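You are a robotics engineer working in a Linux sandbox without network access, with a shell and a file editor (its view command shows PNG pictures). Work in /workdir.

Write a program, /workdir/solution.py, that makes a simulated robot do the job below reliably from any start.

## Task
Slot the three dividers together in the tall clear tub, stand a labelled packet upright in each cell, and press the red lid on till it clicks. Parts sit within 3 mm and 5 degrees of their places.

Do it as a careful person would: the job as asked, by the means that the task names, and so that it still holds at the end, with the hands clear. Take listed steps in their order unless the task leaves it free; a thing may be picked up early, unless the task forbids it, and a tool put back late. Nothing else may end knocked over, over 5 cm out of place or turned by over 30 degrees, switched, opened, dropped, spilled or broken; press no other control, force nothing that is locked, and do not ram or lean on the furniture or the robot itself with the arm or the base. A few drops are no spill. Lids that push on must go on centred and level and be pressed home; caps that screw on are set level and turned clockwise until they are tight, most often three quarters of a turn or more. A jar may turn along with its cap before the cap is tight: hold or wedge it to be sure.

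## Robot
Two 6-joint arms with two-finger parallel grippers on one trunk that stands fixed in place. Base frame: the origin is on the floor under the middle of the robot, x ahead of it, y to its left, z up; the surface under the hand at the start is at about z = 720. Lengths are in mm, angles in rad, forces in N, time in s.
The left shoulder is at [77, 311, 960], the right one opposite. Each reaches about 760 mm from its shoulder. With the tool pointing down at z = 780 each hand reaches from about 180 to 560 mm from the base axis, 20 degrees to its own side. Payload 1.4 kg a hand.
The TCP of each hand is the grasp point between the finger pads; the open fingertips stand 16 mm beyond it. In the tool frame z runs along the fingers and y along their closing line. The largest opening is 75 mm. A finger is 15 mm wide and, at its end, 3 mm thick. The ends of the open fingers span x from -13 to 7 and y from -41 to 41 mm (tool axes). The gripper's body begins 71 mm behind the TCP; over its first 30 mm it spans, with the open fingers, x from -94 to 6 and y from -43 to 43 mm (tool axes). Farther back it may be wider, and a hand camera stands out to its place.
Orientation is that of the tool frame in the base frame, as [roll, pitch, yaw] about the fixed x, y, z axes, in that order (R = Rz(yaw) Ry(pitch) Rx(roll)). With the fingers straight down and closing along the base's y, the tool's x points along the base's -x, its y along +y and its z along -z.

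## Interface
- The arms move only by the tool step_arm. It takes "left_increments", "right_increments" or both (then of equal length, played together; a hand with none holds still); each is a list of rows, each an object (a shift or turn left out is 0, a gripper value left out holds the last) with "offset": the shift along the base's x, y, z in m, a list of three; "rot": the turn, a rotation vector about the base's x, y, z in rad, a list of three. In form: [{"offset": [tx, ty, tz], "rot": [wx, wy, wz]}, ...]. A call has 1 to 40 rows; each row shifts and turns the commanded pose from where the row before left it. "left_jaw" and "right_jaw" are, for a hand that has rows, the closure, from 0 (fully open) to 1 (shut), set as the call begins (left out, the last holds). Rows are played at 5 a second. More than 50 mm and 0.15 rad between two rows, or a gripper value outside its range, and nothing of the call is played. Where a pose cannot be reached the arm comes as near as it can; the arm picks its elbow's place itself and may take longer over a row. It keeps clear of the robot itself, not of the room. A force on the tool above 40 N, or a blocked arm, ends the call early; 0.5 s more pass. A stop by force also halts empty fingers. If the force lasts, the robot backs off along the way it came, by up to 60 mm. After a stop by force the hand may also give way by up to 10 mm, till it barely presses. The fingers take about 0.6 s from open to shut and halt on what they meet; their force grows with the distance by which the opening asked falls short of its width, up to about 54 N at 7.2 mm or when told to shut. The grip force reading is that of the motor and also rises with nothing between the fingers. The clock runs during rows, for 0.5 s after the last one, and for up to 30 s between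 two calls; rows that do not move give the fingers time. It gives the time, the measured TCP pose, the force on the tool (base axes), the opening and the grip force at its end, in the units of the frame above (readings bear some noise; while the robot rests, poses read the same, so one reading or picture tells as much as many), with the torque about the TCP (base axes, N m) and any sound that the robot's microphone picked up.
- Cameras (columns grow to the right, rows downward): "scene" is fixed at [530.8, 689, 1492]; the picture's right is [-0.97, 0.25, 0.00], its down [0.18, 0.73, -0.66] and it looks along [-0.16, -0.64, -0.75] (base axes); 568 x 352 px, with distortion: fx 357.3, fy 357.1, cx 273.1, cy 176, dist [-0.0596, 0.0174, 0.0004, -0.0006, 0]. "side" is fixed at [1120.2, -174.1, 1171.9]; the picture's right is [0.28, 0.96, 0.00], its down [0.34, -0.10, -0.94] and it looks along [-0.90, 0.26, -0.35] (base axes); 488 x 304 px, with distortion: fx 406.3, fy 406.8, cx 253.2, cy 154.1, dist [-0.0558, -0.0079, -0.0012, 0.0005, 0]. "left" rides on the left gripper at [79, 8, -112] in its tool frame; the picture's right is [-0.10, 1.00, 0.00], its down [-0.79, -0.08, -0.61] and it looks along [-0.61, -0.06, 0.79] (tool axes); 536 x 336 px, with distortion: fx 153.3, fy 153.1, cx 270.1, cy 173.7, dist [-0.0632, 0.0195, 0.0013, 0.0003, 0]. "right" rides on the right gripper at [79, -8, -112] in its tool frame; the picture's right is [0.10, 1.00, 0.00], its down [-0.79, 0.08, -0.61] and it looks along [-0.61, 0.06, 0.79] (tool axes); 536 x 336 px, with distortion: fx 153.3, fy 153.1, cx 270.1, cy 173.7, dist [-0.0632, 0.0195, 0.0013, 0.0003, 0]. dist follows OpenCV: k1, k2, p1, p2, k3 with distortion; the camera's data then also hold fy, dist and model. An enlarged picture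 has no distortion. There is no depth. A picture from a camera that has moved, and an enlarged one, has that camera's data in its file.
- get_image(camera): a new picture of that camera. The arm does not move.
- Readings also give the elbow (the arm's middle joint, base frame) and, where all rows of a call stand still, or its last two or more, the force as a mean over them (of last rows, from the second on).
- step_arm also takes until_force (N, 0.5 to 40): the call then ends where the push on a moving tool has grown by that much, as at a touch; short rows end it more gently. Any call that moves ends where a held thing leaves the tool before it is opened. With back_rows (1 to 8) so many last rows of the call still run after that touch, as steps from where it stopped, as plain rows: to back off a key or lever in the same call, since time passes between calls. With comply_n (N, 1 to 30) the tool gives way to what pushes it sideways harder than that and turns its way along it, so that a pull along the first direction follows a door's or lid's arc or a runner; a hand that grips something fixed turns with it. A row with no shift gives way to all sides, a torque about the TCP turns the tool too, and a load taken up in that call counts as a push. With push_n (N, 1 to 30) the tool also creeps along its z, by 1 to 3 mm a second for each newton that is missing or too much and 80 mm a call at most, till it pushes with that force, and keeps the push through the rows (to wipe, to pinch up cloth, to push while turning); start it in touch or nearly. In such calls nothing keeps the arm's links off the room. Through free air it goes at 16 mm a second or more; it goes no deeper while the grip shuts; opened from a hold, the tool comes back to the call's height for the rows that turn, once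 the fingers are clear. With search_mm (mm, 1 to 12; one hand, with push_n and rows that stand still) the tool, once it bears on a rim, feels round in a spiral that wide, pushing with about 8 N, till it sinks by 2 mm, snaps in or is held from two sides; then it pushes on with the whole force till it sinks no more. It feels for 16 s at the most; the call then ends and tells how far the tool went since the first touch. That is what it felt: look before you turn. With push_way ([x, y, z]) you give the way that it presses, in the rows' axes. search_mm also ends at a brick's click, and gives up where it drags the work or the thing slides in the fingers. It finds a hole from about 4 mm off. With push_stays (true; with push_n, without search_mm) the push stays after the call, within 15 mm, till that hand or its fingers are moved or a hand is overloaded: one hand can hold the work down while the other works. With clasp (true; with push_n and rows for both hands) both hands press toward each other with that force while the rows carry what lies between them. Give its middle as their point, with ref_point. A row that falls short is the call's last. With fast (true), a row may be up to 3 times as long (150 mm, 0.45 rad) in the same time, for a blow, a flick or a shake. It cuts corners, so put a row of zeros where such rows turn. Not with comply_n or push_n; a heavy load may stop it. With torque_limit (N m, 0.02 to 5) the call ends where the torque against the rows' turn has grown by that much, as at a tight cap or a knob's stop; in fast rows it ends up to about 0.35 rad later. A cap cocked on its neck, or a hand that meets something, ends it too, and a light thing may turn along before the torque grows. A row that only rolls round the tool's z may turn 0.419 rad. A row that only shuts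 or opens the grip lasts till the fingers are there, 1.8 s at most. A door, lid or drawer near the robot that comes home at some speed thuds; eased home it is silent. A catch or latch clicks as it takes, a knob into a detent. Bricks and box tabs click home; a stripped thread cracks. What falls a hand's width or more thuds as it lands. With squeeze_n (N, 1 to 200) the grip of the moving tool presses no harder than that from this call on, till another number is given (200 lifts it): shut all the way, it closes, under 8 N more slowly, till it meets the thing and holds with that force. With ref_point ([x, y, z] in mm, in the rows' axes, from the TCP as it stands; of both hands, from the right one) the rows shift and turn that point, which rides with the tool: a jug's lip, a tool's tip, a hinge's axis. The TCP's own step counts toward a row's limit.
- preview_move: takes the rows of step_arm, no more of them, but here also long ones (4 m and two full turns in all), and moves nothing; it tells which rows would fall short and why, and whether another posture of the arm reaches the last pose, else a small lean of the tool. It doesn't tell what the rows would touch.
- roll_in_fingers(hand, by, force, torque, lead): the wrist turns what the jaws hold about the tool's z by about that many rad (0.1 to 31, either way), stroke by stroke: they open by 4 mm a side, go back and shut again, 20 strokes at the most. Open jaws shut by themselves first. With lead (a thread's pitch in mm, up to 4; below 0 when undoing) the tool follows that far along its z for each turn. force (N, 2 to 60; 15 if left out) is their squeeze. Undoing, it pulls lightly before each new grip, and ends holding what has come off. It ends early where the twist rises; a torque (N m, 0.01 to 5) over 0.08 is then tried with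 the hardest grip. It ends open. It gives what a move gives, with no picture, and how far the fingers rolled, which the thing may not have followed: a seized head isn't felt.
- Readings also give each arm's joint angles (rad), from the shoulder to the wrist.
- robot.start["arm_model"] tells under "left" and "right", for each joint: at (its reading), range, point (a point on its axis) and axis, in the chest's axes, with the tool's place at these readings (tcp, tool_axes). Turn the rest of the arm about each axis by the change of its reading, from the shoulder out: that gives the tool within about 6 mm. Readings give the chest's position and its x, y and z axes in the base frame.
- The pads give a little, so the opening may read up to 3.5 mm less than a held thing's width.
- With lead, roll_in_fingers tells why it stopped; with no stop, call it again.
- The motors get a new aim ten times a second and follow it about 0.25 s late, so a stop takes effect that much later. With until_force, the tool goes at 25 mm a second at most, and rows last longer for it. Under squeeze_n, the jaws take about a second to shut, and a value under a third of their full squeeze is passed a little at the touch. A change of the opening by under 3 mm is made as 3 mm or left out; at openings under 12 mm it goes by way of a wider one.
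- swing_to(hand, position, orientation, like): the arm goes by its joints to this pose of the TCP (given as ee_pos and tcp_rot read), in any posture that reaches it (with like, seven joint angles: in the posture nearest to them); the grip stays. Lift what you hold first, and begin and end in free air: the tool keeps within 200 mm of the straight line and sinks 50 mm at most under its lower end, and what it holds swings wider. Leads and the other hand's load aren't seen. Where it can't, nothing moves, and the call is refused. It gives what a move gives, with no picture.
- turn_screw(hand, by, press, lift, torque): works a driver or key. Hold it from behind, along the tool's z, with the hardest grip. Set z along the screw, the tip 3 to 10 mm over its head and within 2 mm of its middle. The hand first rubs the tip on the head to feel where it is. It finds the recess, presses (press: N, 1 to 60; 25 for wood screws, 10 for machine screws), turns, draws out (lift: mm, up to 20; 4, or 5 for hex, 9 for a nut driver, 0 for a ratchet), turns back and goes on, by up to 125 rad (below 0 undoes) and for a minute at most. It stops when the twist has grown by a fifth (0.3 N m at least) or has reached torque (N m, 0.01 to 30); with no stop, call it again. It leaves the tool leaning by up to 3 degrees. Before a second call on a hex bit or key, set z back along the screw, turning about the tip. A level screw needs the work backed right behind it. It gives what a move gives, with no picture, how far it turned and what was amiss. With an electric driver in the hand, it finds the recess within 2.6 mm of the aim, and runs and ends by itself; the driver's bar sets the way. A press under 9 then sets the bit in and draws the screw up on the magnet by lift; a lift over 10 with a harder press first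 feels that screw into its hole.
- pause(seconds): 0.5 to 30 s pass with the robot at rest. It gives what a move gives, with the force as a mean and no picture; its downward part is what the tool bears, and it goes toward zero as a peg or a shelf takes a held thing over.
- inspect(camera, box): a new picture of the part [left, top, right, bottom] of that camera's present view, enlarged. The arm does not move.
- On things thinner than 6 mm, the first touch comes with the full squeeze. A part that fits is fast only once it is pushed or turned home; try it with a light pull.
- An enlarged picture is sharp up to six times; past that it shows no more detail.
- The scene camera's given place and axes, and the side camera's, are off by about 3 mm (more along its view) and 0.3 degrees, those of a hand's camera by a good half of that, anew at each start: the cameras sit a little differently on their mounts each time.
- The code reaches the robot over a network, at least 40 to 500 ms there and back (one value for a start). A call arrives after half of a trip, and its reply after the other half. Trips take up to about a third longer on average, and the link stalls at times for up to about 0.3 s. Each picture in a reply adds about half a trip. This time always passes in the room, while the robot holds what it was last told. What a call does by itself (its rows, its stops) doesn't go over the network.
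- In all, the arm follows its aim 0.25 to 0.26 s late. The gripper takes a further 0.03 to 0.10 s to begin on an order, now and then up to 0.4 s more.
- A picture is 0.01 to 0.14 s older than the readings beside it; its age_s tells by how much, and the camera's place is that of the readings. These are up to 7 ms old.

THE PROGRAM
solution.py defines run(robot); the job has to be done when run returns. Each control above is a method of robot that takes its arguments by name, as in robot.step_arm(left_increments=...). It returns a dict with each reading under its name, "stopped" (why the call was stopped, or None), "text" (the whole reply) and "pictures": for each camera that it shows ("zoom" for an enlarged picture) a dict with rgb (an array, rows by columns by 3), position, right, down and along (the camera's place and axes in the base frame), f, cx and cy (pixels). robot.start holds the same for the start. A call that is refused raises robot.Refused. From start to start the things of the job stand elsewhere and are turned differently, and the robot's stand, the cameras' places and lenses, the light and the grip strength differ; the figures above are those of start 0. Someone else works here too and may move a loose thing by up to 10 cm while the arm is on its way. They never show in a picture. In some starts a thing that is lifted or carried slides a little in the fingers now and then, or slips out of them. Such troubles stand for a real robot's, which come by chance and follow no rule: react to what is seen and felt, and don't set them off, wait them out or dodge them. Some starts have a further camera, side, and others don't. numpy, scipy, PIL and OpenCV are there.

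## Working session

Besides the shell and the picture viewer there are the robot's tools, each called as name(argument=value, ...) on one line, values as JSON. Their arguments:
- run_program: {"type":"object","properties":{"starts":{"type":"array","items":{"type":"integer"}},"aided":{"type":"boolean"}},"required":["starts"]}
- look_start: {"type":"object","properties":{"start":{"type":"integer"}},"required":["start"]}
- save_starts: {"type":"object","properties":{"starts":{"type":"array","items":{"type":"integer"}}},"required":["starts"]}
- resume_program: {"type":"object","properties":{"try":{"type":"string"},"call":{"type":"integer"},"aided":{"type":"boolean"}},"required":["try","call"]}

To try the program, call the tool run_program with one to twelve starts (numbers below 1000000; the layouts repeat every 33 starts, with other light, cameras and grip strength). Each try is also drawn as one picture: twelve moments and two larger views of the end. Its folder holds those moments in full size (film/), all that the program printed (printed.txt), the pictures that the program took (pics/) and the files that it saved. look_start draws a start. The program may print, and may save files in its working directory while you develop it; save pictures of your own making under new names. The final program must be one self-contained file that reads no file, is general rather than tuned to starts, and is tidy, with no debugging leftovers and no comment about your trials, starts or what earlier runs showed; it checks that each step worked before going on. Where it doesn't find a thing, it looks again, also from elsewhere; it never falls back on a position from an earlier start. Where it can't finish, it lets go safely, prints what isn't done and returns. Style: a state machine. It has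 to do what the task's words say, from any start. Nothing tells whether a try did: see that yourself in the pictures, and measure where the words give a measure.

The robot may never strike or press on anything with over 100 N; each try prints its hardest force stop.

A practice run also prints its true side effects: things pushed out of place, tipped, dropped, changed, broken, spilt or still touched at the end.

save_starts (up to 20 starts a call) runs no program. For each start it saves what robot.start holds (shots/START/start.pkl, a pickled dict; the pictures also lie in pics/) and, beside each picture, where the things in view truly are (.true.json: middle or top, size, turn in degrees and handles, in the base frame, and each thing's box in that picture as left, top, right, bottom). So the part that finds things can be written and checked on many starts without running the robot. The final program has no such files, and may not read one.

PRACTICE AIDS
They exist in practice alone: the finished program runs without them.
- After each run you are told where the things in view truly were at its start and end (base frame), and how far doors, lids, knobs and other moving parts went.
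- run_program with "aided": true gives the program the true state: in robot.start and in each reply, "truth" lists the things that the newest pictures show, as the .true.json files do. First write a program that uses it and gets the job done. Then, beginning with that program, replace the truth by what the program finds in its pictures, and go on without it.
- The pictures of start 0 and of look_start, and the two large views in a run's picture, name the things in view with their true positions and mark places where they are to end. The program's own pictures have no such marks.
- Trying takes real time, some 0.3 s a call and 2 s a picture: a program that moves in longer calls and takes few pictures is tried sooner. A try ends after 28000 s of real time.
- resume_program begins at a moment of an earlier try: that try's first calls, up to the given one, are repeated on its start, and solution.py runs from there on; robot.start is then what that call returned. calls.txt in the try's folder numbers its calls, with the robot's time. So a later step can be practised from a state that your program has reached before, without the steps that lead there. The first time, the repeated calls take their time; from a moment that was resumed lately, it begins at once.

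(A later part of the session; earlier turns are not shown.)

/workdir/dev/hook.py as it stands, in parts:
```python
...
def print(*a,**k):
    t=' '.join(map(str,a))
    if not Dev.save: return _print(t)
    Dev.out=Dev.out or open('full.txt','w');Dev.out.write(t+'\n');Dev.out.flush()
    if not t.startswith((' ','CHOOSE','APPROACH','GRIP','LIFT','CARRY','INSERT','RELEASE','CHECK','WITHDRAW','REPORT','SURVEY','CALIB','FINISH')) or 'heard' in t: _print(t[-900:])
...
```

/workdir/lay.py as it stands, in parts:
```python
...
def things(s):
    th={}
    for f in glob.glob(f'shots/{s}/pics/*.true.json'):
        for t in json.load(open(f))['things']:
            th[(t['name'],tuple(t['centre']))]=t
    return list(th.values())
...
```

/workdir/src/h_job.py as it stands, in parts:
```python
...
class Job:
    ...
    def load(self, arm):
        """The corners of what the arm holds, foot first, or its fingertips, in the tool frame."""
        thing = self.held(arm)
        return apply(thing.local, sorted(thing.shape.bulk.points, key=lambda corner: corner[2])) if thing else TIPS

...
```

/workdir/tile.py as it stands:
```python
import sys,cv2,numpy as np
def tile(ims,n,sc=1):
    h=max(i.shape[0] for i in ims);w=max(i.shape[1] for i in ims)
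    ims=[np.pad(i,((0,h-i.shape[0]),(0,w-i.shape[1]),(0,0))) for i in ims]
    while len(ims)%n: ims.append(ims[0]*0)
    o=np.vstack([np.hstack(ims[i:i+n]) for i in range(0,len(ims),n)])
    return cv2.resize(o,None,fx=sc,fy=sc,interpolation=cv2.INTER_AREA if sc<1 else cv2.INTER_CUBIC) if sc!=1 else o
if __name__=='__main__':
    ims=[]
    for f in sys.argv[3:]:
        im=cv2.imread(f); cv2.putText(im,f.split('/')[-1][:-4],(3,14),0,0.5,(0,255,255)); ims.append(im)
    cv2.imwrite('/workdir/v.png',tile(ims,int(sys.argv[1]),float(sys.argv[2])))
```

run_program(starts=[211,212,213,214,215,216,217,218,219,220,221,222])

```text
start 211: the program ran to its end; ended at 789 s after 569 calls; force stops 0; side effects: none; picture: runs/029_start211/film.png
truly, at the start (base frame, mm): tall clear tub middle [490.0, -85.0, 770.0], turned -90.0 degrees; short divider middle [570.0, 81.0, 766.0], turned 14.0 degrees; long divider middle [563.0, 108.0, 766.0], turned 14.0 degrees; long divider middle [577.0, 54.0, 766.0], turned 14.0 degrees; yellow label packet middle [375.0, -232.0, 764.0], turned 127.0 degrees; yellow label packet middle [505.0, -222.0, 764.0], turned 170.0 degrees; yellow label packet middle [374.0, -37.0, 764.0], turned 175.0 degrees; yellow label packet middle [469.0, -317.0, 764.0], turned -30.0 degrees; yellow label packet middle [358.0, -328.0, 764.0], turned 154.0 degrees; yellow label packet middle [370.0, -121.0, 764.0], turned 82.0 degrees; red tub lid middle [500.0, 275.0, 736.0], turned -19.0 degrees
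truly, at the end (base frame, mm): tall clear tub middle [488.0, -84.0, 770.0], turned -90.0 degrees; short divider middle [488.0, -84.0, 756.0], turned 0.0 degrees; long divider middle [469.0, -85.0, 756.0], turned -90.0 degrees; long divider middle [508.0, -83.0, 756.0], turned 90.0 degrees; yellow label packet middle [489.0, -121.0, 768.0], turned -89.0 degrees; yellow label packet middle [449.0, -120.0, 768.0], turned -90.0 degrees; yellow label packet middle [488.0, -50.0, 768.0], turned -90.0 degrees; yellow label packet middle [527.0, -120.0, 768.0], turned 90.0 degrees; yellow label packet middle [527.0, -49.0, 768.0], turned -89.0 degrees; yellow label packet middle [449.0, -49.0, 768.0], turned 91.0 degrees; red tub lid middle [488.0, -84.0, 827.0], turned -89.0 degrees
truly, parts that move: kitchen scale tare button slides from 0 (shut) to 2 (open) mm: -0 at the start, -0 to -0 on the way, -0 at the end
Done: three dividers and six packets are in the tub, and the lid has clicked home.

start 212: the program ran to its end; ended at 1010 s after 728 calls; force stops 0; side effects: none; picture: runs/029_start212/film.png
truly, at the start (base frame, mm): tall clear tub middle [528.0, -144.0, 770.0], turned -100.0 degrees; short divider middle [523.0, 37.0, 766.0], turned 22.0 degrees; long divider middle [513.0, 63.0, 766.0], turned 22.0 degrees; long divider middle [533.0, 11.0, 766.0], turned 22.0 degrees; yellow label packet middle [410.0, -144.0, 764.0], turned 64.0 degrees; yellow label packet middle [396.0, 11.0, 764.0], turned -124.0 degrees; yellow label packet middle [565.0, -298.0, 764.0], turned -48.0 degrees; yellow label packet middle [456.0, -368.0, 764.0], turned -79.0 degrees; yellow label packet middle [399.0, -371.0, 764.0], turned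 -96.0 degrees; yellow label packet middle [441.0, -290.0, 764.0], turned 49.0 degrees; red tub lid middle [568.0, 249.0, 736.0], turned -106.0 degrees; divider rest middle [523.0, 37.0, 734.0], turned -68.0 degrees
truly, at the end (base frame, mm): tall clear tub middle [531.0, -142.0, 770.0], turned -101.0 degrees; short divider middle [530.0, -142.0, 756.0], turned -11.0 degrees; long divider middle [549.0, -146.0, 756.0], turned 79.0 degrees; long divider middle [511.0, -137.0, 756.0], turned 79.0 degrees; yellow label packet middle [486.0, -170.0, 768.0], turned 80.0 degrees; yellow label packet middle [524.0, -178.0, 768.0], turned -101.0 degrees; yellow label packet middle [576.0, -114.0, 768.0], turned 80.0 degrees; yellow label packet middle [499.0, -99.0, 768.0], turned 80.0 degrees; yellow label packet middle [536.0, -107.0, 768.0], turned 80.0 degrees; yellow label packet middle [563.0, -183.0, 768.0], turned 79.0 degrees; red tub lid middle [531.0, -142.0, 827.0], turned -101.0 degrees
truly, parts that move: kitchen scale tare button slides from 0 (shut) to 2 (open) mm: -0 at the start, -0 to -0 on the way, -0 at the end
Done: three dividers and six packets are in the tub, and the lid has clicked home.

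start 213: the program ran to its end; ended at 727 s after 564 calls; force stops 0; side effects: none; picture: runs/029_start213/film.png
truly, at the start (base frame, mm): tall clear tub middle [440.0, -85.0, 770.0], turned -90.0 degrees; short divider middle [502.0, 53.0, 766.0], turned -8.0 degrees; long divider middle [506.0, 81.0, 766.0], turned -8.0 degrees; long divider middle [498.0, 25.0, 766.0], turned -8.0 degrees; yellow label packet middle [321.0, -239.0, 764.0], turned -101.0 degrees; yellow label packet middle [310.0, -361.0, 764.0], turned -17.0 degrees; yellow label packet middle [492.0, -210.0, 764.0], turned 72.0 degrees; yellow label packet middle [386.0, -273.0, 764.0], turned -99.0 degrees; yellow label packet middle [312.0, -48.0, 764.0], turned -96.0 degrees; yellow label packet middle [458.0, -294.0, 764.0], turned 171.0 degrees; red tub lid middle [512.0, 246.0, 738.0], turned 79.0 degrees; small zip bag middle [592.0, 251.0, 722.0]; clear tub middle [651.0, 539.0, 747.0], turned -90.0 degrees
truly, at the end (base frame, mm): tall clear tub middle [438.0, -83.0, 770.0], turned -90.0 degrees; short divider middle [438.0, -83.0, 756.0], turned 0.0 degrees; long divider middle [419.0, -84.0, 756.0], turned -90.0 degrees; long divider middle [457.0, -83.0, 756.0], turned 90.0 degrees; yellow label packet middle [438.0, -119.0, 768.0], turned -90.0 degrees; yellow label packet middle [438.0, -48.0, 768.0], turned 89.0 degrees; yellow label packet middle [477.0, -48.0, 768.0], turned 91.0 degrees; yellow label packet middle [399.0, -46.0, 768.0], turned -90.0 degrees; yellow label packet middle [399.0, -119.0, 768.0], turned -91.0 degrees; yellow label packet middle [477.0, -119.0, 768.0], turned -91.0 degrees; red tub lid middle [438.0, -83.0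, 827.0], turned -90.0 degrees; small zip bag middle [593.0, 251.0, 722.0]; flour scoop middle [600.0, -230.0, 736.0], turned -86.0 degrees
truly, parts that move: kitchen scale tare button slides from 0 (shut) to 2 (open) mm: -0 at the start, -0 to -0 on the way, -0 at the end
Done: three dividers and six packets are in the tub, and the lid has clicked home.

start 214: the program ran to its end; ended at 825 s after 590 calls; force stops 0; side effects: none; picture: runs/029_start214/film.png
truly, at the start (base frame, mm): tall clear tub middle [480.0, -172.0, 770.0], turned -87.0 degrees; short divider middle [423.0, 0.0, 766.0], turned -6.0 degrees; long divider middle [426.0, 28.0, 766.0], turned -6.0 degrees; long divider middle [420.0, -28.0, 766.0], turned -6.0 degrees; yellow label packet middle [360.0, -110.0, 764.0], turned -99.0 degrees; yellow label packet middle [407.0, -387.0, 764.0], turned -93.0 degrees; yellow label packet middle [609.0, -38.0, 767.0], turned -61.0 degrees; yellow label packet middle [480.0, -353.0, 764.0], turned -116.0 degrees; yellow label packet middle [374.0, -241.0, 764.0], turned 103.0 degrees; yellow label packet middle [534.0, -381.0, 764.0], turned 88.0 degrees; red tub lid middle [477.0, 174.0, 736.0], turned -170.0 degrees; divider rest middle [423.0, 0.0, 734.0], turned -96.0 degrees; flour scoop middle [650.0, -280.0, 736.0], turned -86.0 degrees; small zip bag middle [634.0, -19.0, 722.0]; kitchen scale tare button middle [724.0, -165.0, 739.0], slid to -0.0 (shut 0.0, open 2.0)
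truly, at the end (base frame, mm): tall clear tub middle [477.0, -173.0, 770.0], turned -87.0 degrees; short divider middle [477.0, -174.0, 756.0], turned 3.0 degrees; long divider middle [496.0, -173.0, 756.0], turned 93.0 degrees; long divider middle [457.0, -175.0, 756.0], turned -87.0 degrees; yellow label packet middle [435.0, -142.0, 768.0], turned -87.0 degrees; yellow label packet middle [478.0, -209.0, 768.0], turned 93.0 degrees; yellow label packet middle [475.0, -137.0, 768.0], turned -87.0 degrees; yellow label packet middle [440.0, -211.0, 768.0], turned -87.0 degrees; yellow label packet middle [518.0, -207.0, 768.0], turned 93.0 degrees; yellow label packet middle [514.0, -136.0, 768.0], turned -86.0 degrees; red tub lid middle [477.0, -173.0, 827.0], turned 93.0 degrees
truly, parts that move: kitchen scale tare button slides from 0 (shut) to 2 (open) mm: -0 at the start, -0 to -0 on the way, -0 at the end
Done: three dividers and six packets are in the tub, and the lid has clicked home.

start 215: the program ran to its end; ended at 797 s after 585 calls; force stops 0; side effects: none; picture: runs/029_start215/film.png
truly, at the start (base frame, mm): tall clear tub middle [520.0, -92.0, 770.0], turned -93.0 degrees; short divider middle [415.0, 55.0, 766.0], turned -3.0 degrees; long divider middle [417.0, 83.0, 766.0], turned -3.0 degrees; long divider middle [414.0, 27.0, 766.0], turned -3.0 degrees; yellow label packet middle [462.0, -346.0, 764.0], turned 163.0 degrees; yellow label packet middle [380.0, -90.0, 764.0], turned -18.0 degrees; yellow label packet middle [413.0, -290.0, 764.0], turned 176.0 degrees; yellow label packet middle [386.0, -171.0, 764.0], turned -40.0 degrees; yellow label packet middle [504.0, -216.0, 764.0],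 turned -61.0 degrees; yellow label packet middle [562.0, -309.0, 764.0], turned 89.0 degrees; red tub lid middle [507.0, 247.0, 736.0], turned 100.0 degrees
truly, at the end (base frame, mm): tall clear tub middle [499.0, -90.0, 770.0], turned -180.0 degrees; short divider middle [499.0, -90.0, 756.0], turned 90.0 degrees; long divider middle [499.0, -70.0, 756.0], turned 0.0 degrees; long divider middle [499.0, -109.0, 756.0], turned 0.0 degrees; yellow label packet middle [535.0, -51.0, 768.0], turned -180.0 degrees; yellow label packet middle [535.0, -129.0, 768.0], turned 0.0 degrees; yellow label packet middle [463.0, -89.0, 768.0], turned 180.0 degrees; yellow label packet middle [463.0, -49.0, 768.0], turned 0.0 degrees; yellow label packet middle [535.0, -90.0, 768.0], turned 0.0 degrees; yellow label packet middle [463.0, -129.0, 768.0], turned 0.0 degrees; red tub lid middle [499.0, -90.0, 827.0], turned 180.0 degrees; divider rest middle [415.0, 56.0, 734.0], turned -93.0 degrees
truly, parts that move: kitchen scale tare button slides from 0 (shut) to 2 (open) mm: -0 at the start, -0 to -0 on the way, -0 at the end
Done: three dividers and six packets are in the tub, and the lid has clicked home.

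start 216: the program ran to its end; ended at 904 s after 544 calls; force stops 0; side effects: none; picture: runs/029_start216/film.png
truly, at the start (base frame, mm): tall clear tub middle [467.0, -73.0, 770.0], turned -106.0 degrees; short divider middle [505.0, 97.0, 766.0], turned 36.0 degrees; long divider middle [489.0, 120.0, 766.0], turned 36.0 degrees; long divider middle [521.0, 74.0, 766.0], turned 36.0 degrees; yellow label packet middle [366.0, -225.0, 764.0], turned 50.0 degrees; yellow label packet middle [380.0, -311.0, 764.0], turned -177.0 degrees; yellow label packet middle [454.0, -312.0, 764.0], turned -1.0 degrees; yellow label packet middle [321.0, -18.0, 764.0], turned -156.0 degrees; yellow label packet middle [505.0, -217.0, 764.0], turned 42.0 degrees; yellow label packet middle [324.0, -147.0, 764.0], turned -131.0 degrees; red tub lid middle [414.0, 303.0, 736.0], turned -163.0 degrees; flour scoop middle [600.0, -230.0, 736.0], turned -86.0 degrees; kitchen scale tare button middle [674.0, -115.0, 739.0], slid to -0.0 (shut 0.0, open 2.0); divider rest middle [505.0, 97.0, 734.0], turned -54.0 degrees; small zip bag middle [582.0, 32.0, 722.0]; small zip bag middle [585.0, 252.0, 722.0]
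truly, at the end (base frame, mm): tall clear tub middle [465.0, -73.0, 770.0], turned -106.0 degrees; short divider middle [465.0, -73.0, 756.0], turned -16.0 degrees; long divider middle [446.0, -67.0, 756.0], turned 74.0 degrees; long divider middle [484.0, -77.0, 756.0], turned 73.0 degrees; yellow label packet middle [474.0, -39.0, 768.0], turned 74.0 degrees; yellow label packet middle [492.0, -118.0, 768.0], turned -106.0 degrees; yellow label packet middle [454.0, -108.0, 768.0], turned 75.0 degrees; yellow label packet middle [416.0, -97.0, 768.0], turned -107.0 degrees; yellow label packet middle [511.0, -50.0, 768.0], turned 74.0 degrees; yellow label packet middle [437.0, -28.0, 768.0], turned -106.0 degrees; red tub lid middle [465.0, -73.0, 827.0], turned 74.0 degrees; small zip bag middle [585.0, 252.0, 722.0]; divider rest middle [503.0, 100.0, 736.0], turned -54.0 degrees; flour scoop middle [600.0, -230.0, 736.0], turned -86.0 degrees
truly, parts that move: kitchen scale tare button slides from 0 (shut) to 2 (open) mm: -0 at the start, -0 to -0 on the way, -0 at the end
Done: three dividers and six packets are in the tub, and the lid has clicked home.

start 217: the program ran to its end; ended at 841 s after 611 calls; force stops 0; side effects: none; picture: runs/029_start217/film.png
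truly, at the start (base frame, mm): tall clear tub middle [516.0, -189.0, 770.0], turned 103.0 degrees; short divider middle [509.0, -38.0, 766.0], turned 3.0 degrees; long divider middle [507.0, -10.0, 766.0], turned 3.0 degrees; long divider middle [510.0, -66.0, 766.0], turned 3.0 degrees; yellow label packet middle [373.0, -293.0, 764.0], turned 5.0 degrees; yellow label packet middle [390.0, -154.0, 764.0], turned -21.0 degrees; yellow label packet middle [433.0, -357.0, 764.0], turned -173.0 degrees; yellow label packet middle [403.0, -431.0, 764.0], turned -65.0 degrees; yellow label packet middle [573.0, -359.0, 764.0], turned 94.0 degrees; yellow label packet middle [521.0, -347.0, 764.0], turned -69.0 degrees; red tub lid middle [514.0, 118.0, 737.0], turned -71.0 degrees; divider rest middle [509.0, -38.0, 734.0], turned -87.0 degrees; small zip bag middle [628.0, 40.0, 722.0]; small zip bag middle [632.0, -68.0, 722.0]
truly, at the end (base frame, mm): tall clear tub middle [515.0, -184.0, 770.0], turned 104.0 degrees; short divider middle [515.0, -184.0, 756.0], turned 14.0 degrees; long divider middle [496.0, -188.0, 756.0], turned 104.0 degrees; long divider middle [534.0, -178.0, 756.0], turned 104.0 degrees; yellow label packet middle [561.0, -208.0, 768.0], turned 103.0 degrees; yellow label packet middle [486.0, -228.0, 768.0], turned -76.0 degrees; yellow label packet middle [524.0, -219.0, 768.0], turned 104.0 degrees; yellow label packet middle [470.0, -158.0, 768.0], turned 103.0 degrees; yellow label packet middle [543.0, -141.0, 768.0], turned -76.0 degrees; yellow label packet middle [506.0, -149.0, 768.0], turned 104.0 degrees; red tub lid middle [515.0, -184.0, 827.0], turned 104.0 degrees
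truly, parts that move: kitchen scale tare button slides from 0 (shut) to 2 (open) mm: -0 at the start, -0 to -0 on the way, -0 at the end
Done: three dividers and six packets are in the tub, and the lid has clicked home.

start 218: the program ran to its end; ended at 786 s after 545 calls; force stops 0; side effects: none; picture: runs/029_start218/film.png
truly, at the start (base frame, mm): tall clear tub middle [450.0, -55.0, 770.0], turned -87.0 degrees; short divider middle [527.0, 119.0, 766.0], turned -34.0 degrees; long divider middle [542.0, 143.0, 766.0], turned -34.0 degrees; long divider middle [511.0, 96.0, 766.0], turned -34.0 degrees; yellow label packet middle [334.0, -194.0, 764.0], turned 84.0 degrees; yellow label packet middle [321.0, -120.0, 764.0], turned 0.0 degrees; yellow label packet middle [413.0, -206.0, 764.0], turned -121.0 degrees; yellow label packet middle [523.0, -201.0, 764.0], turned -72.0 degrees; yellow label packet middle [314.0, 42.0, 764.0], turned 125.0 degrees; yellow label packet middle [467.0, -288.0, 764.0], turned 68.0 degrees; red tub lid middle [422.0, 304.0, 736.0], turned 6.0 degrees; small zip bag middle [585.0, 302.0, 722.0]
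truly, at the end (base frame, mm): tall clear tub middle [447.0, -51.0, 770.0], turned -87.0 degrees; short divider middle [447.0, -51.0, 756.0], turned 3.0 degrees; long divider middle [466.0, -50.0, 756.0], turned -87.0 degrees; long divider middle [427.0, -52.0, 756.0], turned -87.0 degrees; yellow label packet middle [406.0, -19.0, 768.0], turned 94.0 degrees; yellow label packet middle [409.0, -89.0, 768.0], turned 93.0 degrees; yellow label packet middle [449.0, -86.0, 768.0], turned -87.0 degrees; yellow label packet middle [485.0, -14.0, 768.0], turned 94.0 degrees; yellow label packet middle [488.0, -83.0, 768.0], turned 93.0 degrees; yellow label packet middle [445.0, -14.0, 768.0], turned 93.0 degrees; red tub lid middle [447.0, -51.0, 827.0], turned -87.0 degrees; small zip bag middle [585.0, 302.0, 722.0]; divider rest middle [529.0, 119.0, 737.0], turned -124.0 degrees
truly, parts that move: kitchen scale tare button slides from 0 (shut) to 2 (open) mm: -0 at the start, -0 to -0 on the way, -0 at the end
Done: three dividers and six packets are in the tub, and the lid has clicked home.

start 219: the program ran to its end; ended at 954 s after 548 calls; force stops 0; side effects: none; picture: runs/029_start219/film.png
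truly, at the start (base frame, mm): tall clear tub middle [397.0, -93.0, 770.0], turned -99.0 degrees; short divider middle [456.0, 49.0, 766.0], turned 6.0 degrees; long divider middle [453.0, 77.0, 766.0], turned 6.0 degrees; long divider middle [459.0, 21.0, 766.0], turned 6.0 degrees; yellow label packet middle [442.0, -284.0, 764.0], turned 21.0 degrees; yellow label packet middle [269.0, -193.0, 764.0], turned -117.0 degrees; yellow label packet middle [298.0, -288.0, 764.0], turned -24.0 degrees; yellow label packet middle [485.0, -353.0, 764.0], turned 174.0 degrees; yellow label packet middle [348.0, -209.0, 764.0], turned 1.0 degrees; yellow label packet middle [260.0, -8.0, 764.0], turned -86.0 degrees; red tub lid middle [391.0, 246.0, 736.0], turned 166.0 degrees; flour scoop middle [550.0, -230.0, 736.0], turned -86.0 degrees; divider rest middle [456.0, 49.0, 734.0], turned -84.0 degrees; kitchen scale tare button middle [624.0, -115.0, 739.0], slid to -0.0 (shut 0.0, open 2.0); small zip bag middle [535.0, 252.0, 722.0]; small zip bag middle [532.0, 32.0, 722.0]
truly, at the end (base frame, mm): tall clear tub middle [395.0, -92.0, 770.0], turned -99.0 degrees; short divider middle [395.0, -93.0, 756.0], turned -8.0 degrees; long divider middle [375.0, -89.0, 756.0], turned -99.0 degrees; long divider middle [414.0, -95.0, 756.0], turned 81.0 degrees; yellow label packet middle [350.0, -122.0, 768.0], turned 81.0 degrees; yellow label packet middle [400.0, -59.0, 768.0], turned -98.0 degrees; yellow label packet middle [439.0, -65.0, 768.0], turned 82.0 degrees; yellow label packet middle [428.0, -133.0, 768.0], turned -99.0 degrees; yellow label packet middle [390.0, -128.0, 768.0], turned 81.0 degrees; yellow label packet middle [361.0, -52.0, 768.0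], turned -98.0 degrees; red tub lid middle [395.0, -92.0, 827.0], turned 81.0 degrees; small zip bag middle [535.0, 252.0, 722.0]; flour scoop middle [550.0, -230.0, 736.0], turned -86.0 degrees; small zip bag middle [530.0, 142.0, 722.0]
truly, parts that move: kitchen scale tare button slides from 0 (shut) to 2 (open) mm: -0 at the start, -0 to -0 on the way, -0 at the end
Done: three dividers and six packets are in the tub, and the lid has clicked home.

start 220: the program ran to its end; ended at 696 s after 543 calls; force stops 0; side effects: none; picture: runs/029_start220/film.png
truly, at the start (base frame, mm): tall clear tub middle [366.0, -73.0, 770.0], turned -9.0 degrees; short divider middle [469.0, 67.0, 766.0], turned -12.0 degrees; long divider middle [475.0, 95.0, 766.0], turned -12.0 degrees; long divider middle [463.0, 40.0, 766.0], turned -12.0 degrees; yellow label packet middle [382.0, -244.0, 764.0], turned -108.0 degrees; yellow label packet middle [315.0, -201.0, 764.0], turned -92.0 degrees; yellow label packet middle [556.0, -89.0, 764.0], turned -89.0 degrees; yellow label packet middle [343.0, -321.0, 764.0], turned 131.0 degrees; yellow label packet middle [476.0, -265.0, 764.0], turned -166.0 degrees; yellow label packet middle [471.0, -342.0, 764.0], turned 86.0 degrees; red tub lid middle [485.0, 280.0, 737.0], turned -68.0 degrees; divider rest middle [469.0, 67.0, 734.0], turned -102.0 degrees; flour scoop middle [600.0, -230.0, 736.0], turned -86.0 degrees; small zip bag middle [582.0, 32.0, 722.0]; kitchen scale tare button middle [674.0, -115.0, 739.0], slid to -0.0 (shut 0.0, open 2.0)
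truly, at the end (base frame, mm): tall clear tub middle [362.0, -70.0, 770.0], turned -10.0 degrees; short divider middle [362.0, -70.0, 756.0], turned -100.0 degrees; long divider middle [366.0, -51.0, 756.0], turned -10.0 degrees; long divider middle [358.0, -89.0, 756.0], turned -10.0 degrees; yellow label packet middle [326.0, -64.0, 768.0], turned 170.0 degrees; yellow label packet middle [333.0, -24.0, 768.0], turned 170.0 degrees; yellow label packet middle [398.0, -77.0, 768.0], turned 170.0 degrees; yellow label packet middle [404.0, -37.0, 768.0], turned 170.0 degrees; yellow label packet middle [320.0, -102.0, 768.0], turned 170.0 degrees; yellow label packet middle [392.0, -114.0, 768.0], turned 170.0 degrees; red tub lid middle [362.0, -70.0, 827.0], turned -9.0 degrees; small zip bag middle [591.0, 248.0, 722.0]; flour scoop middle [600.0, -230.0, 736.0], turned -86.0 degrees; divider rest middle [469.0, 67.0, 734.0], turned -102.0 degrees
truly, parts that move: kitchen scale tare button slides from 0 (shut) to 2 (open) mm: -0 at the start, -0 to -0 on the way, -0 at the end
Done: three dividers and six packets are in the tub, and the lid has clicked home.

start 221: the program ran to its end; ended at 797 s after 599 calls; force stops 0; side effects: none; picture: runs/029_start221/film.png
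truly, at the start (base frame, mm): tall clear tub middle [515.0, -189.0, 770.0], turned -99.0 degrees; short divider middle [476.0, -49.0, 766.0], turned -3.0 degrees; long divider middle [478.0, -21.0, 766.0], turned -3.0 degrees; long divider middle [475.0, -77.0, 766.0], turned -3.0 degrees; yellow label packet middle [396.0, -315.0, 764.0], turned -28.0 degrees; yellow label packet middle [414.0, -414.0, 764.0], turned -135.0 degrees; yellow label packet middle [396.0, -150.0, 764.0], turned 159.0 degrees; yellow label packet middle [495.0, -409.0, 764.0], turned 47.0 degrees; yellow label packet middle [606.0, -417.0, 764.0], turned 92.0 degrees; yellow label packet middle [597.0, -333.0, 764.0], turned -8.0 degrees; red tub lid middle [556.0, 142.0, 737.0], turned 145.0 degrees; divider rest middle [476.0, -49.0, 734.0], turned -93.0 degrees; flour scoop middle [700.0, -330.0, 736.0], turned -86.0 degrees
truly, at the end (base frame, mm): tall clear tub middle [510.0, -190.0, 770.0], turned -99.0 degrees; short divider middle [510.0, -189.0, 756.0], turned -9.0 degrees; long divider middle [529.0, -193.0, 756.0], turned 81.0 degrees; long divider middle [491.0, -187.0, 756.0], turned 81.0 degrees; yellow label packet middle [466.0, -219.0, 768.0], turned 81.0 degrees; yellow label packet middle [476.0, -148.0, 768.0], turned -99.0 degrees; yellow label packet middle [504.0, -226.0, 768.0], turned -99.0 degrees; yellow label packet middle [517.0, -155.0, 768.0], turned 82.0 degrees; yellow label packet middle [555.0, -159.0, 768.0], turned -99.0 degrees; yellow label packet middle [543.0, -232.0, 768.0], turned 81.0 degrees; red tub lid middle [510.0, -190.0, 827.0], turned -99.0 degrees
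truly, parts that move: kitchen scale tare button slides from 0 (shut) to 2 (open) mm: -0 at the start, -0 to -0 on the way, -0 at the end
Done: three dividers and six packets are in the tub, and the lid has clicked home.

start 222: the program ran to its end; ended at 732 s after 554 calls; force stops 0; side effects: none; picture: runs/029_start222/film.png
truly, at the start (base frame, mm): tall clear tub middle [411.0, -79.0, 770.0], turned -90.0 degrees; short divider middle [403.0, 127.0, 766.0], turned -2.0 degrees; long divider middle [404.0, 155.0, 766.0], turned -2.0 degrees; long divider middle [402.0, 99.0, 766.0], turned -2.0 degrees; yellow label packet middle [292.0, 8.0, 764.0], turned -36.0 degrees; yellow label packet middle [342.0, -279.0, 764.0], turned -49.0 degrees; yellow label packet middle [559.0, -16.0, 764.0], turned 147.0 degrees; yellow label packet middle [296.0, -118.0, 764.0], turned 159.0 degrees; yellow label packet middle [464.0, -304.0, 764.0], turned 172.0 degrees; yellow label packet middle [469.0, -193.0, 764.0], turned 177.0 degrees; red tub lid middle [460.0, 270.0, 736.0], turned 169.0 degrees; divider rest middle [403.0, 127.0, 734.0], turned -92.0 degrees; flour scoop middle [600.0, -180.0, 736.0], turned -86.0 degrees; small zip bag middle [582.0, 82.0, 722.0]; small zip bag middle [580.0, 192.0, 722.0]; small zip bag middle [585.0, 302.0, 722.0]
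truly, at the end (base frame, mm): tall clear tub middle [410.0, -77.0, 770.0], turned -91.0 degrees; short divider middle [410.0, -77.0, 756.0], turned -1.0 degrees; long divider middle [390.0, -77.0, 756.0], turned -91.0 degrees; long divider middle [429.0, -77.0, 756.0], turned 89.0 degrees; yellow label packet middle [372.0, -41.0, 768.0], turned -91.0 degrees; yellow label packet middle [371.0, -113.0, 768.0], turned 90.0 degrees; yellow label packet middle [409.0, -42.0, 768.0], turned 88.0 degrees; yellow label packet middle [450.0, -43.0, 768.0], turned -91.0 degrees; yellow label packet middle [409.0, -114.0, 768.0], turned -90.0 degrees; yellow label packet middle [449.0, -115.0, 768.0], turned -90.0 degrees; red tub lid middle [410.0, -77.0, 827.0], turned 89.0 degrees; divider rest middle [403.0, 127.0, 734.0], turned -92.0 degrees; small zip bag middle [585.0, 302.0, 722.0]
truly, parts that move: kitchen scale tare button slides from 0 (shut) to 2 (open) mm: -0 at the start, -0 to -0 on the way, -0 at the end
Done: three dividers and six packets are in the tub, and the lid has clicked home.
```

```bash
cd /workdir && md5sum solution.py && ls runs/029_start212 && grep -v "step_arm$\|inspect$" runs/029_*/calls.txt | head -5; cat > measure.py <<'E'
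"""rows: start | tub x y yaw | short | long | long | 6 packets | lid  (x y yaw each)"""
import sys,numpy as np,math
S=[[(0,0)]]+[[(0,19.5),(0,-19.5)]]*2+[[(x,y) for x in(-35.75,35.75) for y in(-39,0,39)]]*6+[[(0,0)]]
for l in sys.stdin:
    v=l.split();A=np.array(v[1:],float).reshape(11,3);c=A[[0,1,2,3,10],:2].mean(0)
    yaw=A[0,2]+((A[[0,1,2,3,10],2]-A[0,2]+45)%90-45).mean();a=math.radians(yaw);R=np.array([[math.cos(a),math.sin(a)],[-math.sin(a),math.cos(a)]])
    E=[min((np.hypot(*(R@(p[:2]-c)-s)),s) for s in ss) for p,ss in zip(A[1:],S)]
    print(v[0],'dividers %.1f'%max(e[0] for e in E[:3]),'packets',' '.join('%.1f'%e[0] for e in E[3:9]),'cells',len({e[1] for e in E[3:9]}),'lid %.1f'%E[9][0],'turn %.1f'%np.abs((A[1:,2]-yaw+45)%90-45).max())
E
python3 measure.py <<'E'
211 488 -84 -90 488 -84 0 469 -85 -90 508 -83 90 489 -121 -89 449 -120 -90 488 -50 -90 527 -120 90 527 -49 -89 449 -49 91 488 -84 -89
212 531 -142 -101 530 -142 -11 549 -146 79 511 -137 79 486 -170 80 524 -178 -101 576 -114 80 499 -99 80 536 -107 80 563 -183 79 531 -142 -101
213 438 -83 -90 438 -83 0 419 -84 -90 457 -83 90 438 -119 -90 438 -48 89 477 -48 91 399 -46 -90 399 -119 -91 477 -119 -91 438 -83 -90
214 477 -173 -87 477 -174 3 496 -173 93 457 -175 -87 435 -142 -87 478 -209 93 475 -137 -87 440 -211 -87 518 -207 93 514 -136 -86 477 -173 93
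215 499 -90 -180 499 -90 90 499 -70 0 499 -109 0 535 -51 -180 535 -129 0 463 -89 180 463 -49 0 535 -90 0 463 -129 0 499 -90 180
216 465 -73 -106 465 -73 -16 446 -67 74 484 -77 73 474 -39 74 492 -118 -106 454 -108 75 416 -97 -107 511 -50 74 437 -28 -106 465 -73 74
217 515 -184 104 515 -184 14 496 -188 104 534 -178 104 561 -208 103 486 -228 -76 524 -219 104 470 -158 103 543 -141 -76 506 -149 104 515 -184 104
218 447 -51 -87 447 -51 3 466 -50 -87 427 -52 -87 406 -19 94 409 -89 93 449 -86 -87 485 -14 94 488 -83 93 445 -14 93 447 -51 -87
219 395 -92 -99 395 -93 -8 375 -89 -99 414 -95 81 350 -122 81 400 -59 -98 439 -65 82 428 -133 -99 390 -128 81 361 -52 -98 395 -92 81
220 362 -70 -10 362 -70 -100 366 -51 -10 358 -89 -10 326 -64 170 333 -24 170 398 -77 170 404 -37 170 320 -102 170 392 -114 170 362 -70 -9
221 510 -190 -99 510 -189 -9 529 -193 81 491 -187 81 466 -219 81 476 -148 -99 504 -226 -99 517 -155 82 555 -159 -99 543 -232 81 510 -190 -99
222 410 -77 -91 410 -77 -1 390 -77 -91 429 -77 89 372 -41 -91 371 -113 90 409 -42 88 450 -43 -91 409 -114 -90 449 -115 -90 410 -77 89
E
```

```text
fe488d38ea06c1488731e03a4e459182  solution.py
calls.txt
film
film.png
pics
printed.txt
solution.py
211 dividers 1.0 packets 1.4 0.3 1.8 0.5 0.9 0.6 cells 6 lid 0.2 turn 0.8
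212 dividers 1.1 packets 0.9 1.2 0.5 0.3 1.3 1.8 cells 6 lid 0.6 turn 1.0
213 dividers 0.9 packets 0.0 0.5 0.5 1.5 0.0 0.0 cells 6 lid 0.2 turn 1.0
214 dividers 0.5 packets 2.3 0.7 0.9 0.4 0.5 0.2 cells 6 lid 0.6 turn 1.0
215 dividers 0.3 packets 0.3 0.3 0.8 1.8 0.3 0.3 cells 6 lid 0.2 turn 0.0
216 dividers 1.1 packets 1.2 0.5 1.5 1.8 1.7 0.8 cells 6 lid 0.4 turn 1.2
217 dividers 0.9 packets 1.0 0.3 0.8 1.5 1.9 0.4 cells 6 lid 0.4 turn 1.0
218 dividers 0.3 packets 1.7 0.8 0.8 1.3 1.7 1.3 cells 6 lid 0.2 turn 1.0
219 dividers 0.8 packets 0.9 2.1 2.2 0.5 0.8 1.3 cells 6 lid 0.3 turn 0.8
220 dividers 0.7 packets 0.8 1.5 1.2 0.7 0.4 1.5 cells 6 lid 0.0 turn 0.8
221 dividers 0.8 packets 0.1 1.1 1.0 1.5 1.8 0.8 cells 6 lid 0.2 turn 1.0
222 dividers 0.5 packets 0.7 1.2 1.6 1.2 1.3 1.8 cells 6 lid 0.2 turn 1.0
```

View /workdir/runs/029_start212/film.png

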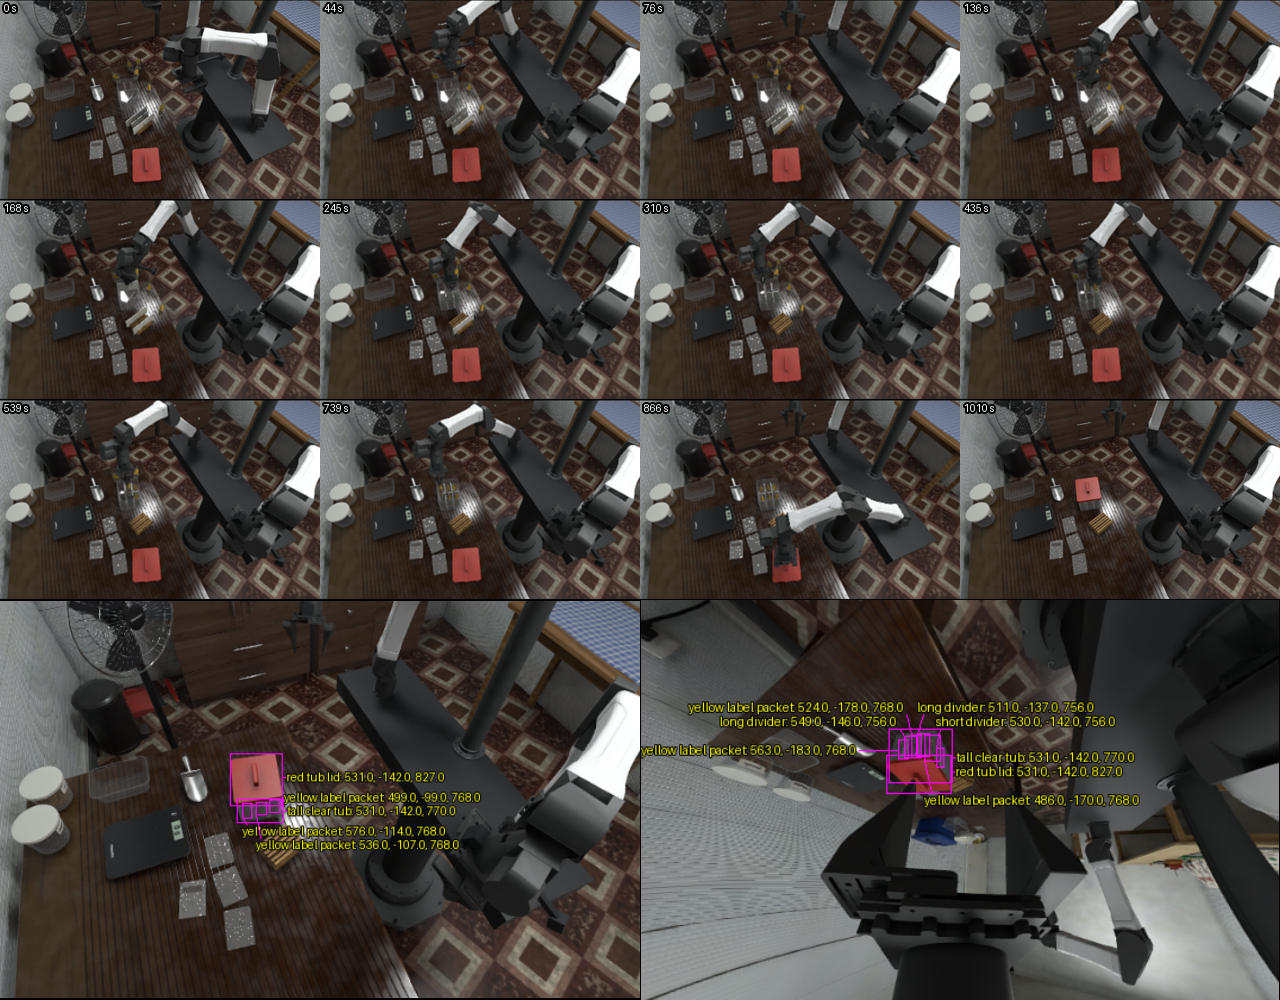

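```bash
cd /workdir && rm -f v.png; ls runs/029_start216/film | tr '\n' ' '; python3 - <<'E'
import cv2,glob,pickle,numpy as np
from tile import tile
from lay import things
for s in (18,20): print([(t['name'][:9],t['centre'],t.get('tilt')) for t in things(s) if 'rest' in t['name'] or 'zip' in t['name']])
ims=[]
for s in (216,218):
    F=sorted(glob.glob('runs/029_start%d/film/*.png'%s))
    for k in (1,4,6,8):
        im=cv2.imread(F[k]);h,w=im.shape[:2];ims.append(cv2.resize(im[int(.42*h):int(.82*h),int(.3*w):int(.55*w)],(300,300),interpolation=cv2.INTER_CUBIC))
cv2.imwrite('v.png',tile(ims,4,1))
for d in sorted(glob.glob('runs/02[46]*')):
    Z=[(t['centre'][2],t.get('tilt') or 0) for e in pickle.load(open(d+'/log.pkl','rb')) if e for t in e[2].get('truth') or [] if t['name']=='divider rest']
    if Z and max(Z)[0]>735: print(d,Z[0],max(Z),Z[-1])
E
```

```text
00_0s.png 01_23s.png 02_66s.png 03_105s.png 04_142s.png 05_212s.png 06_272s.png 07_377s.png 08_470s.png 09_584s.png 10_820s.png 11_904s.png [('small zip', [585.0, 252.0, 722.0], None), ('divider r', [505.0, 97.0, 734.0], 0)]
[('divider r', [527.0, 119.0, 734.0], 0), ('small zip', [582.0, 82.0, 722.0], None), ('small zip', [585.0, 302.0, 722.0], None)]
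```

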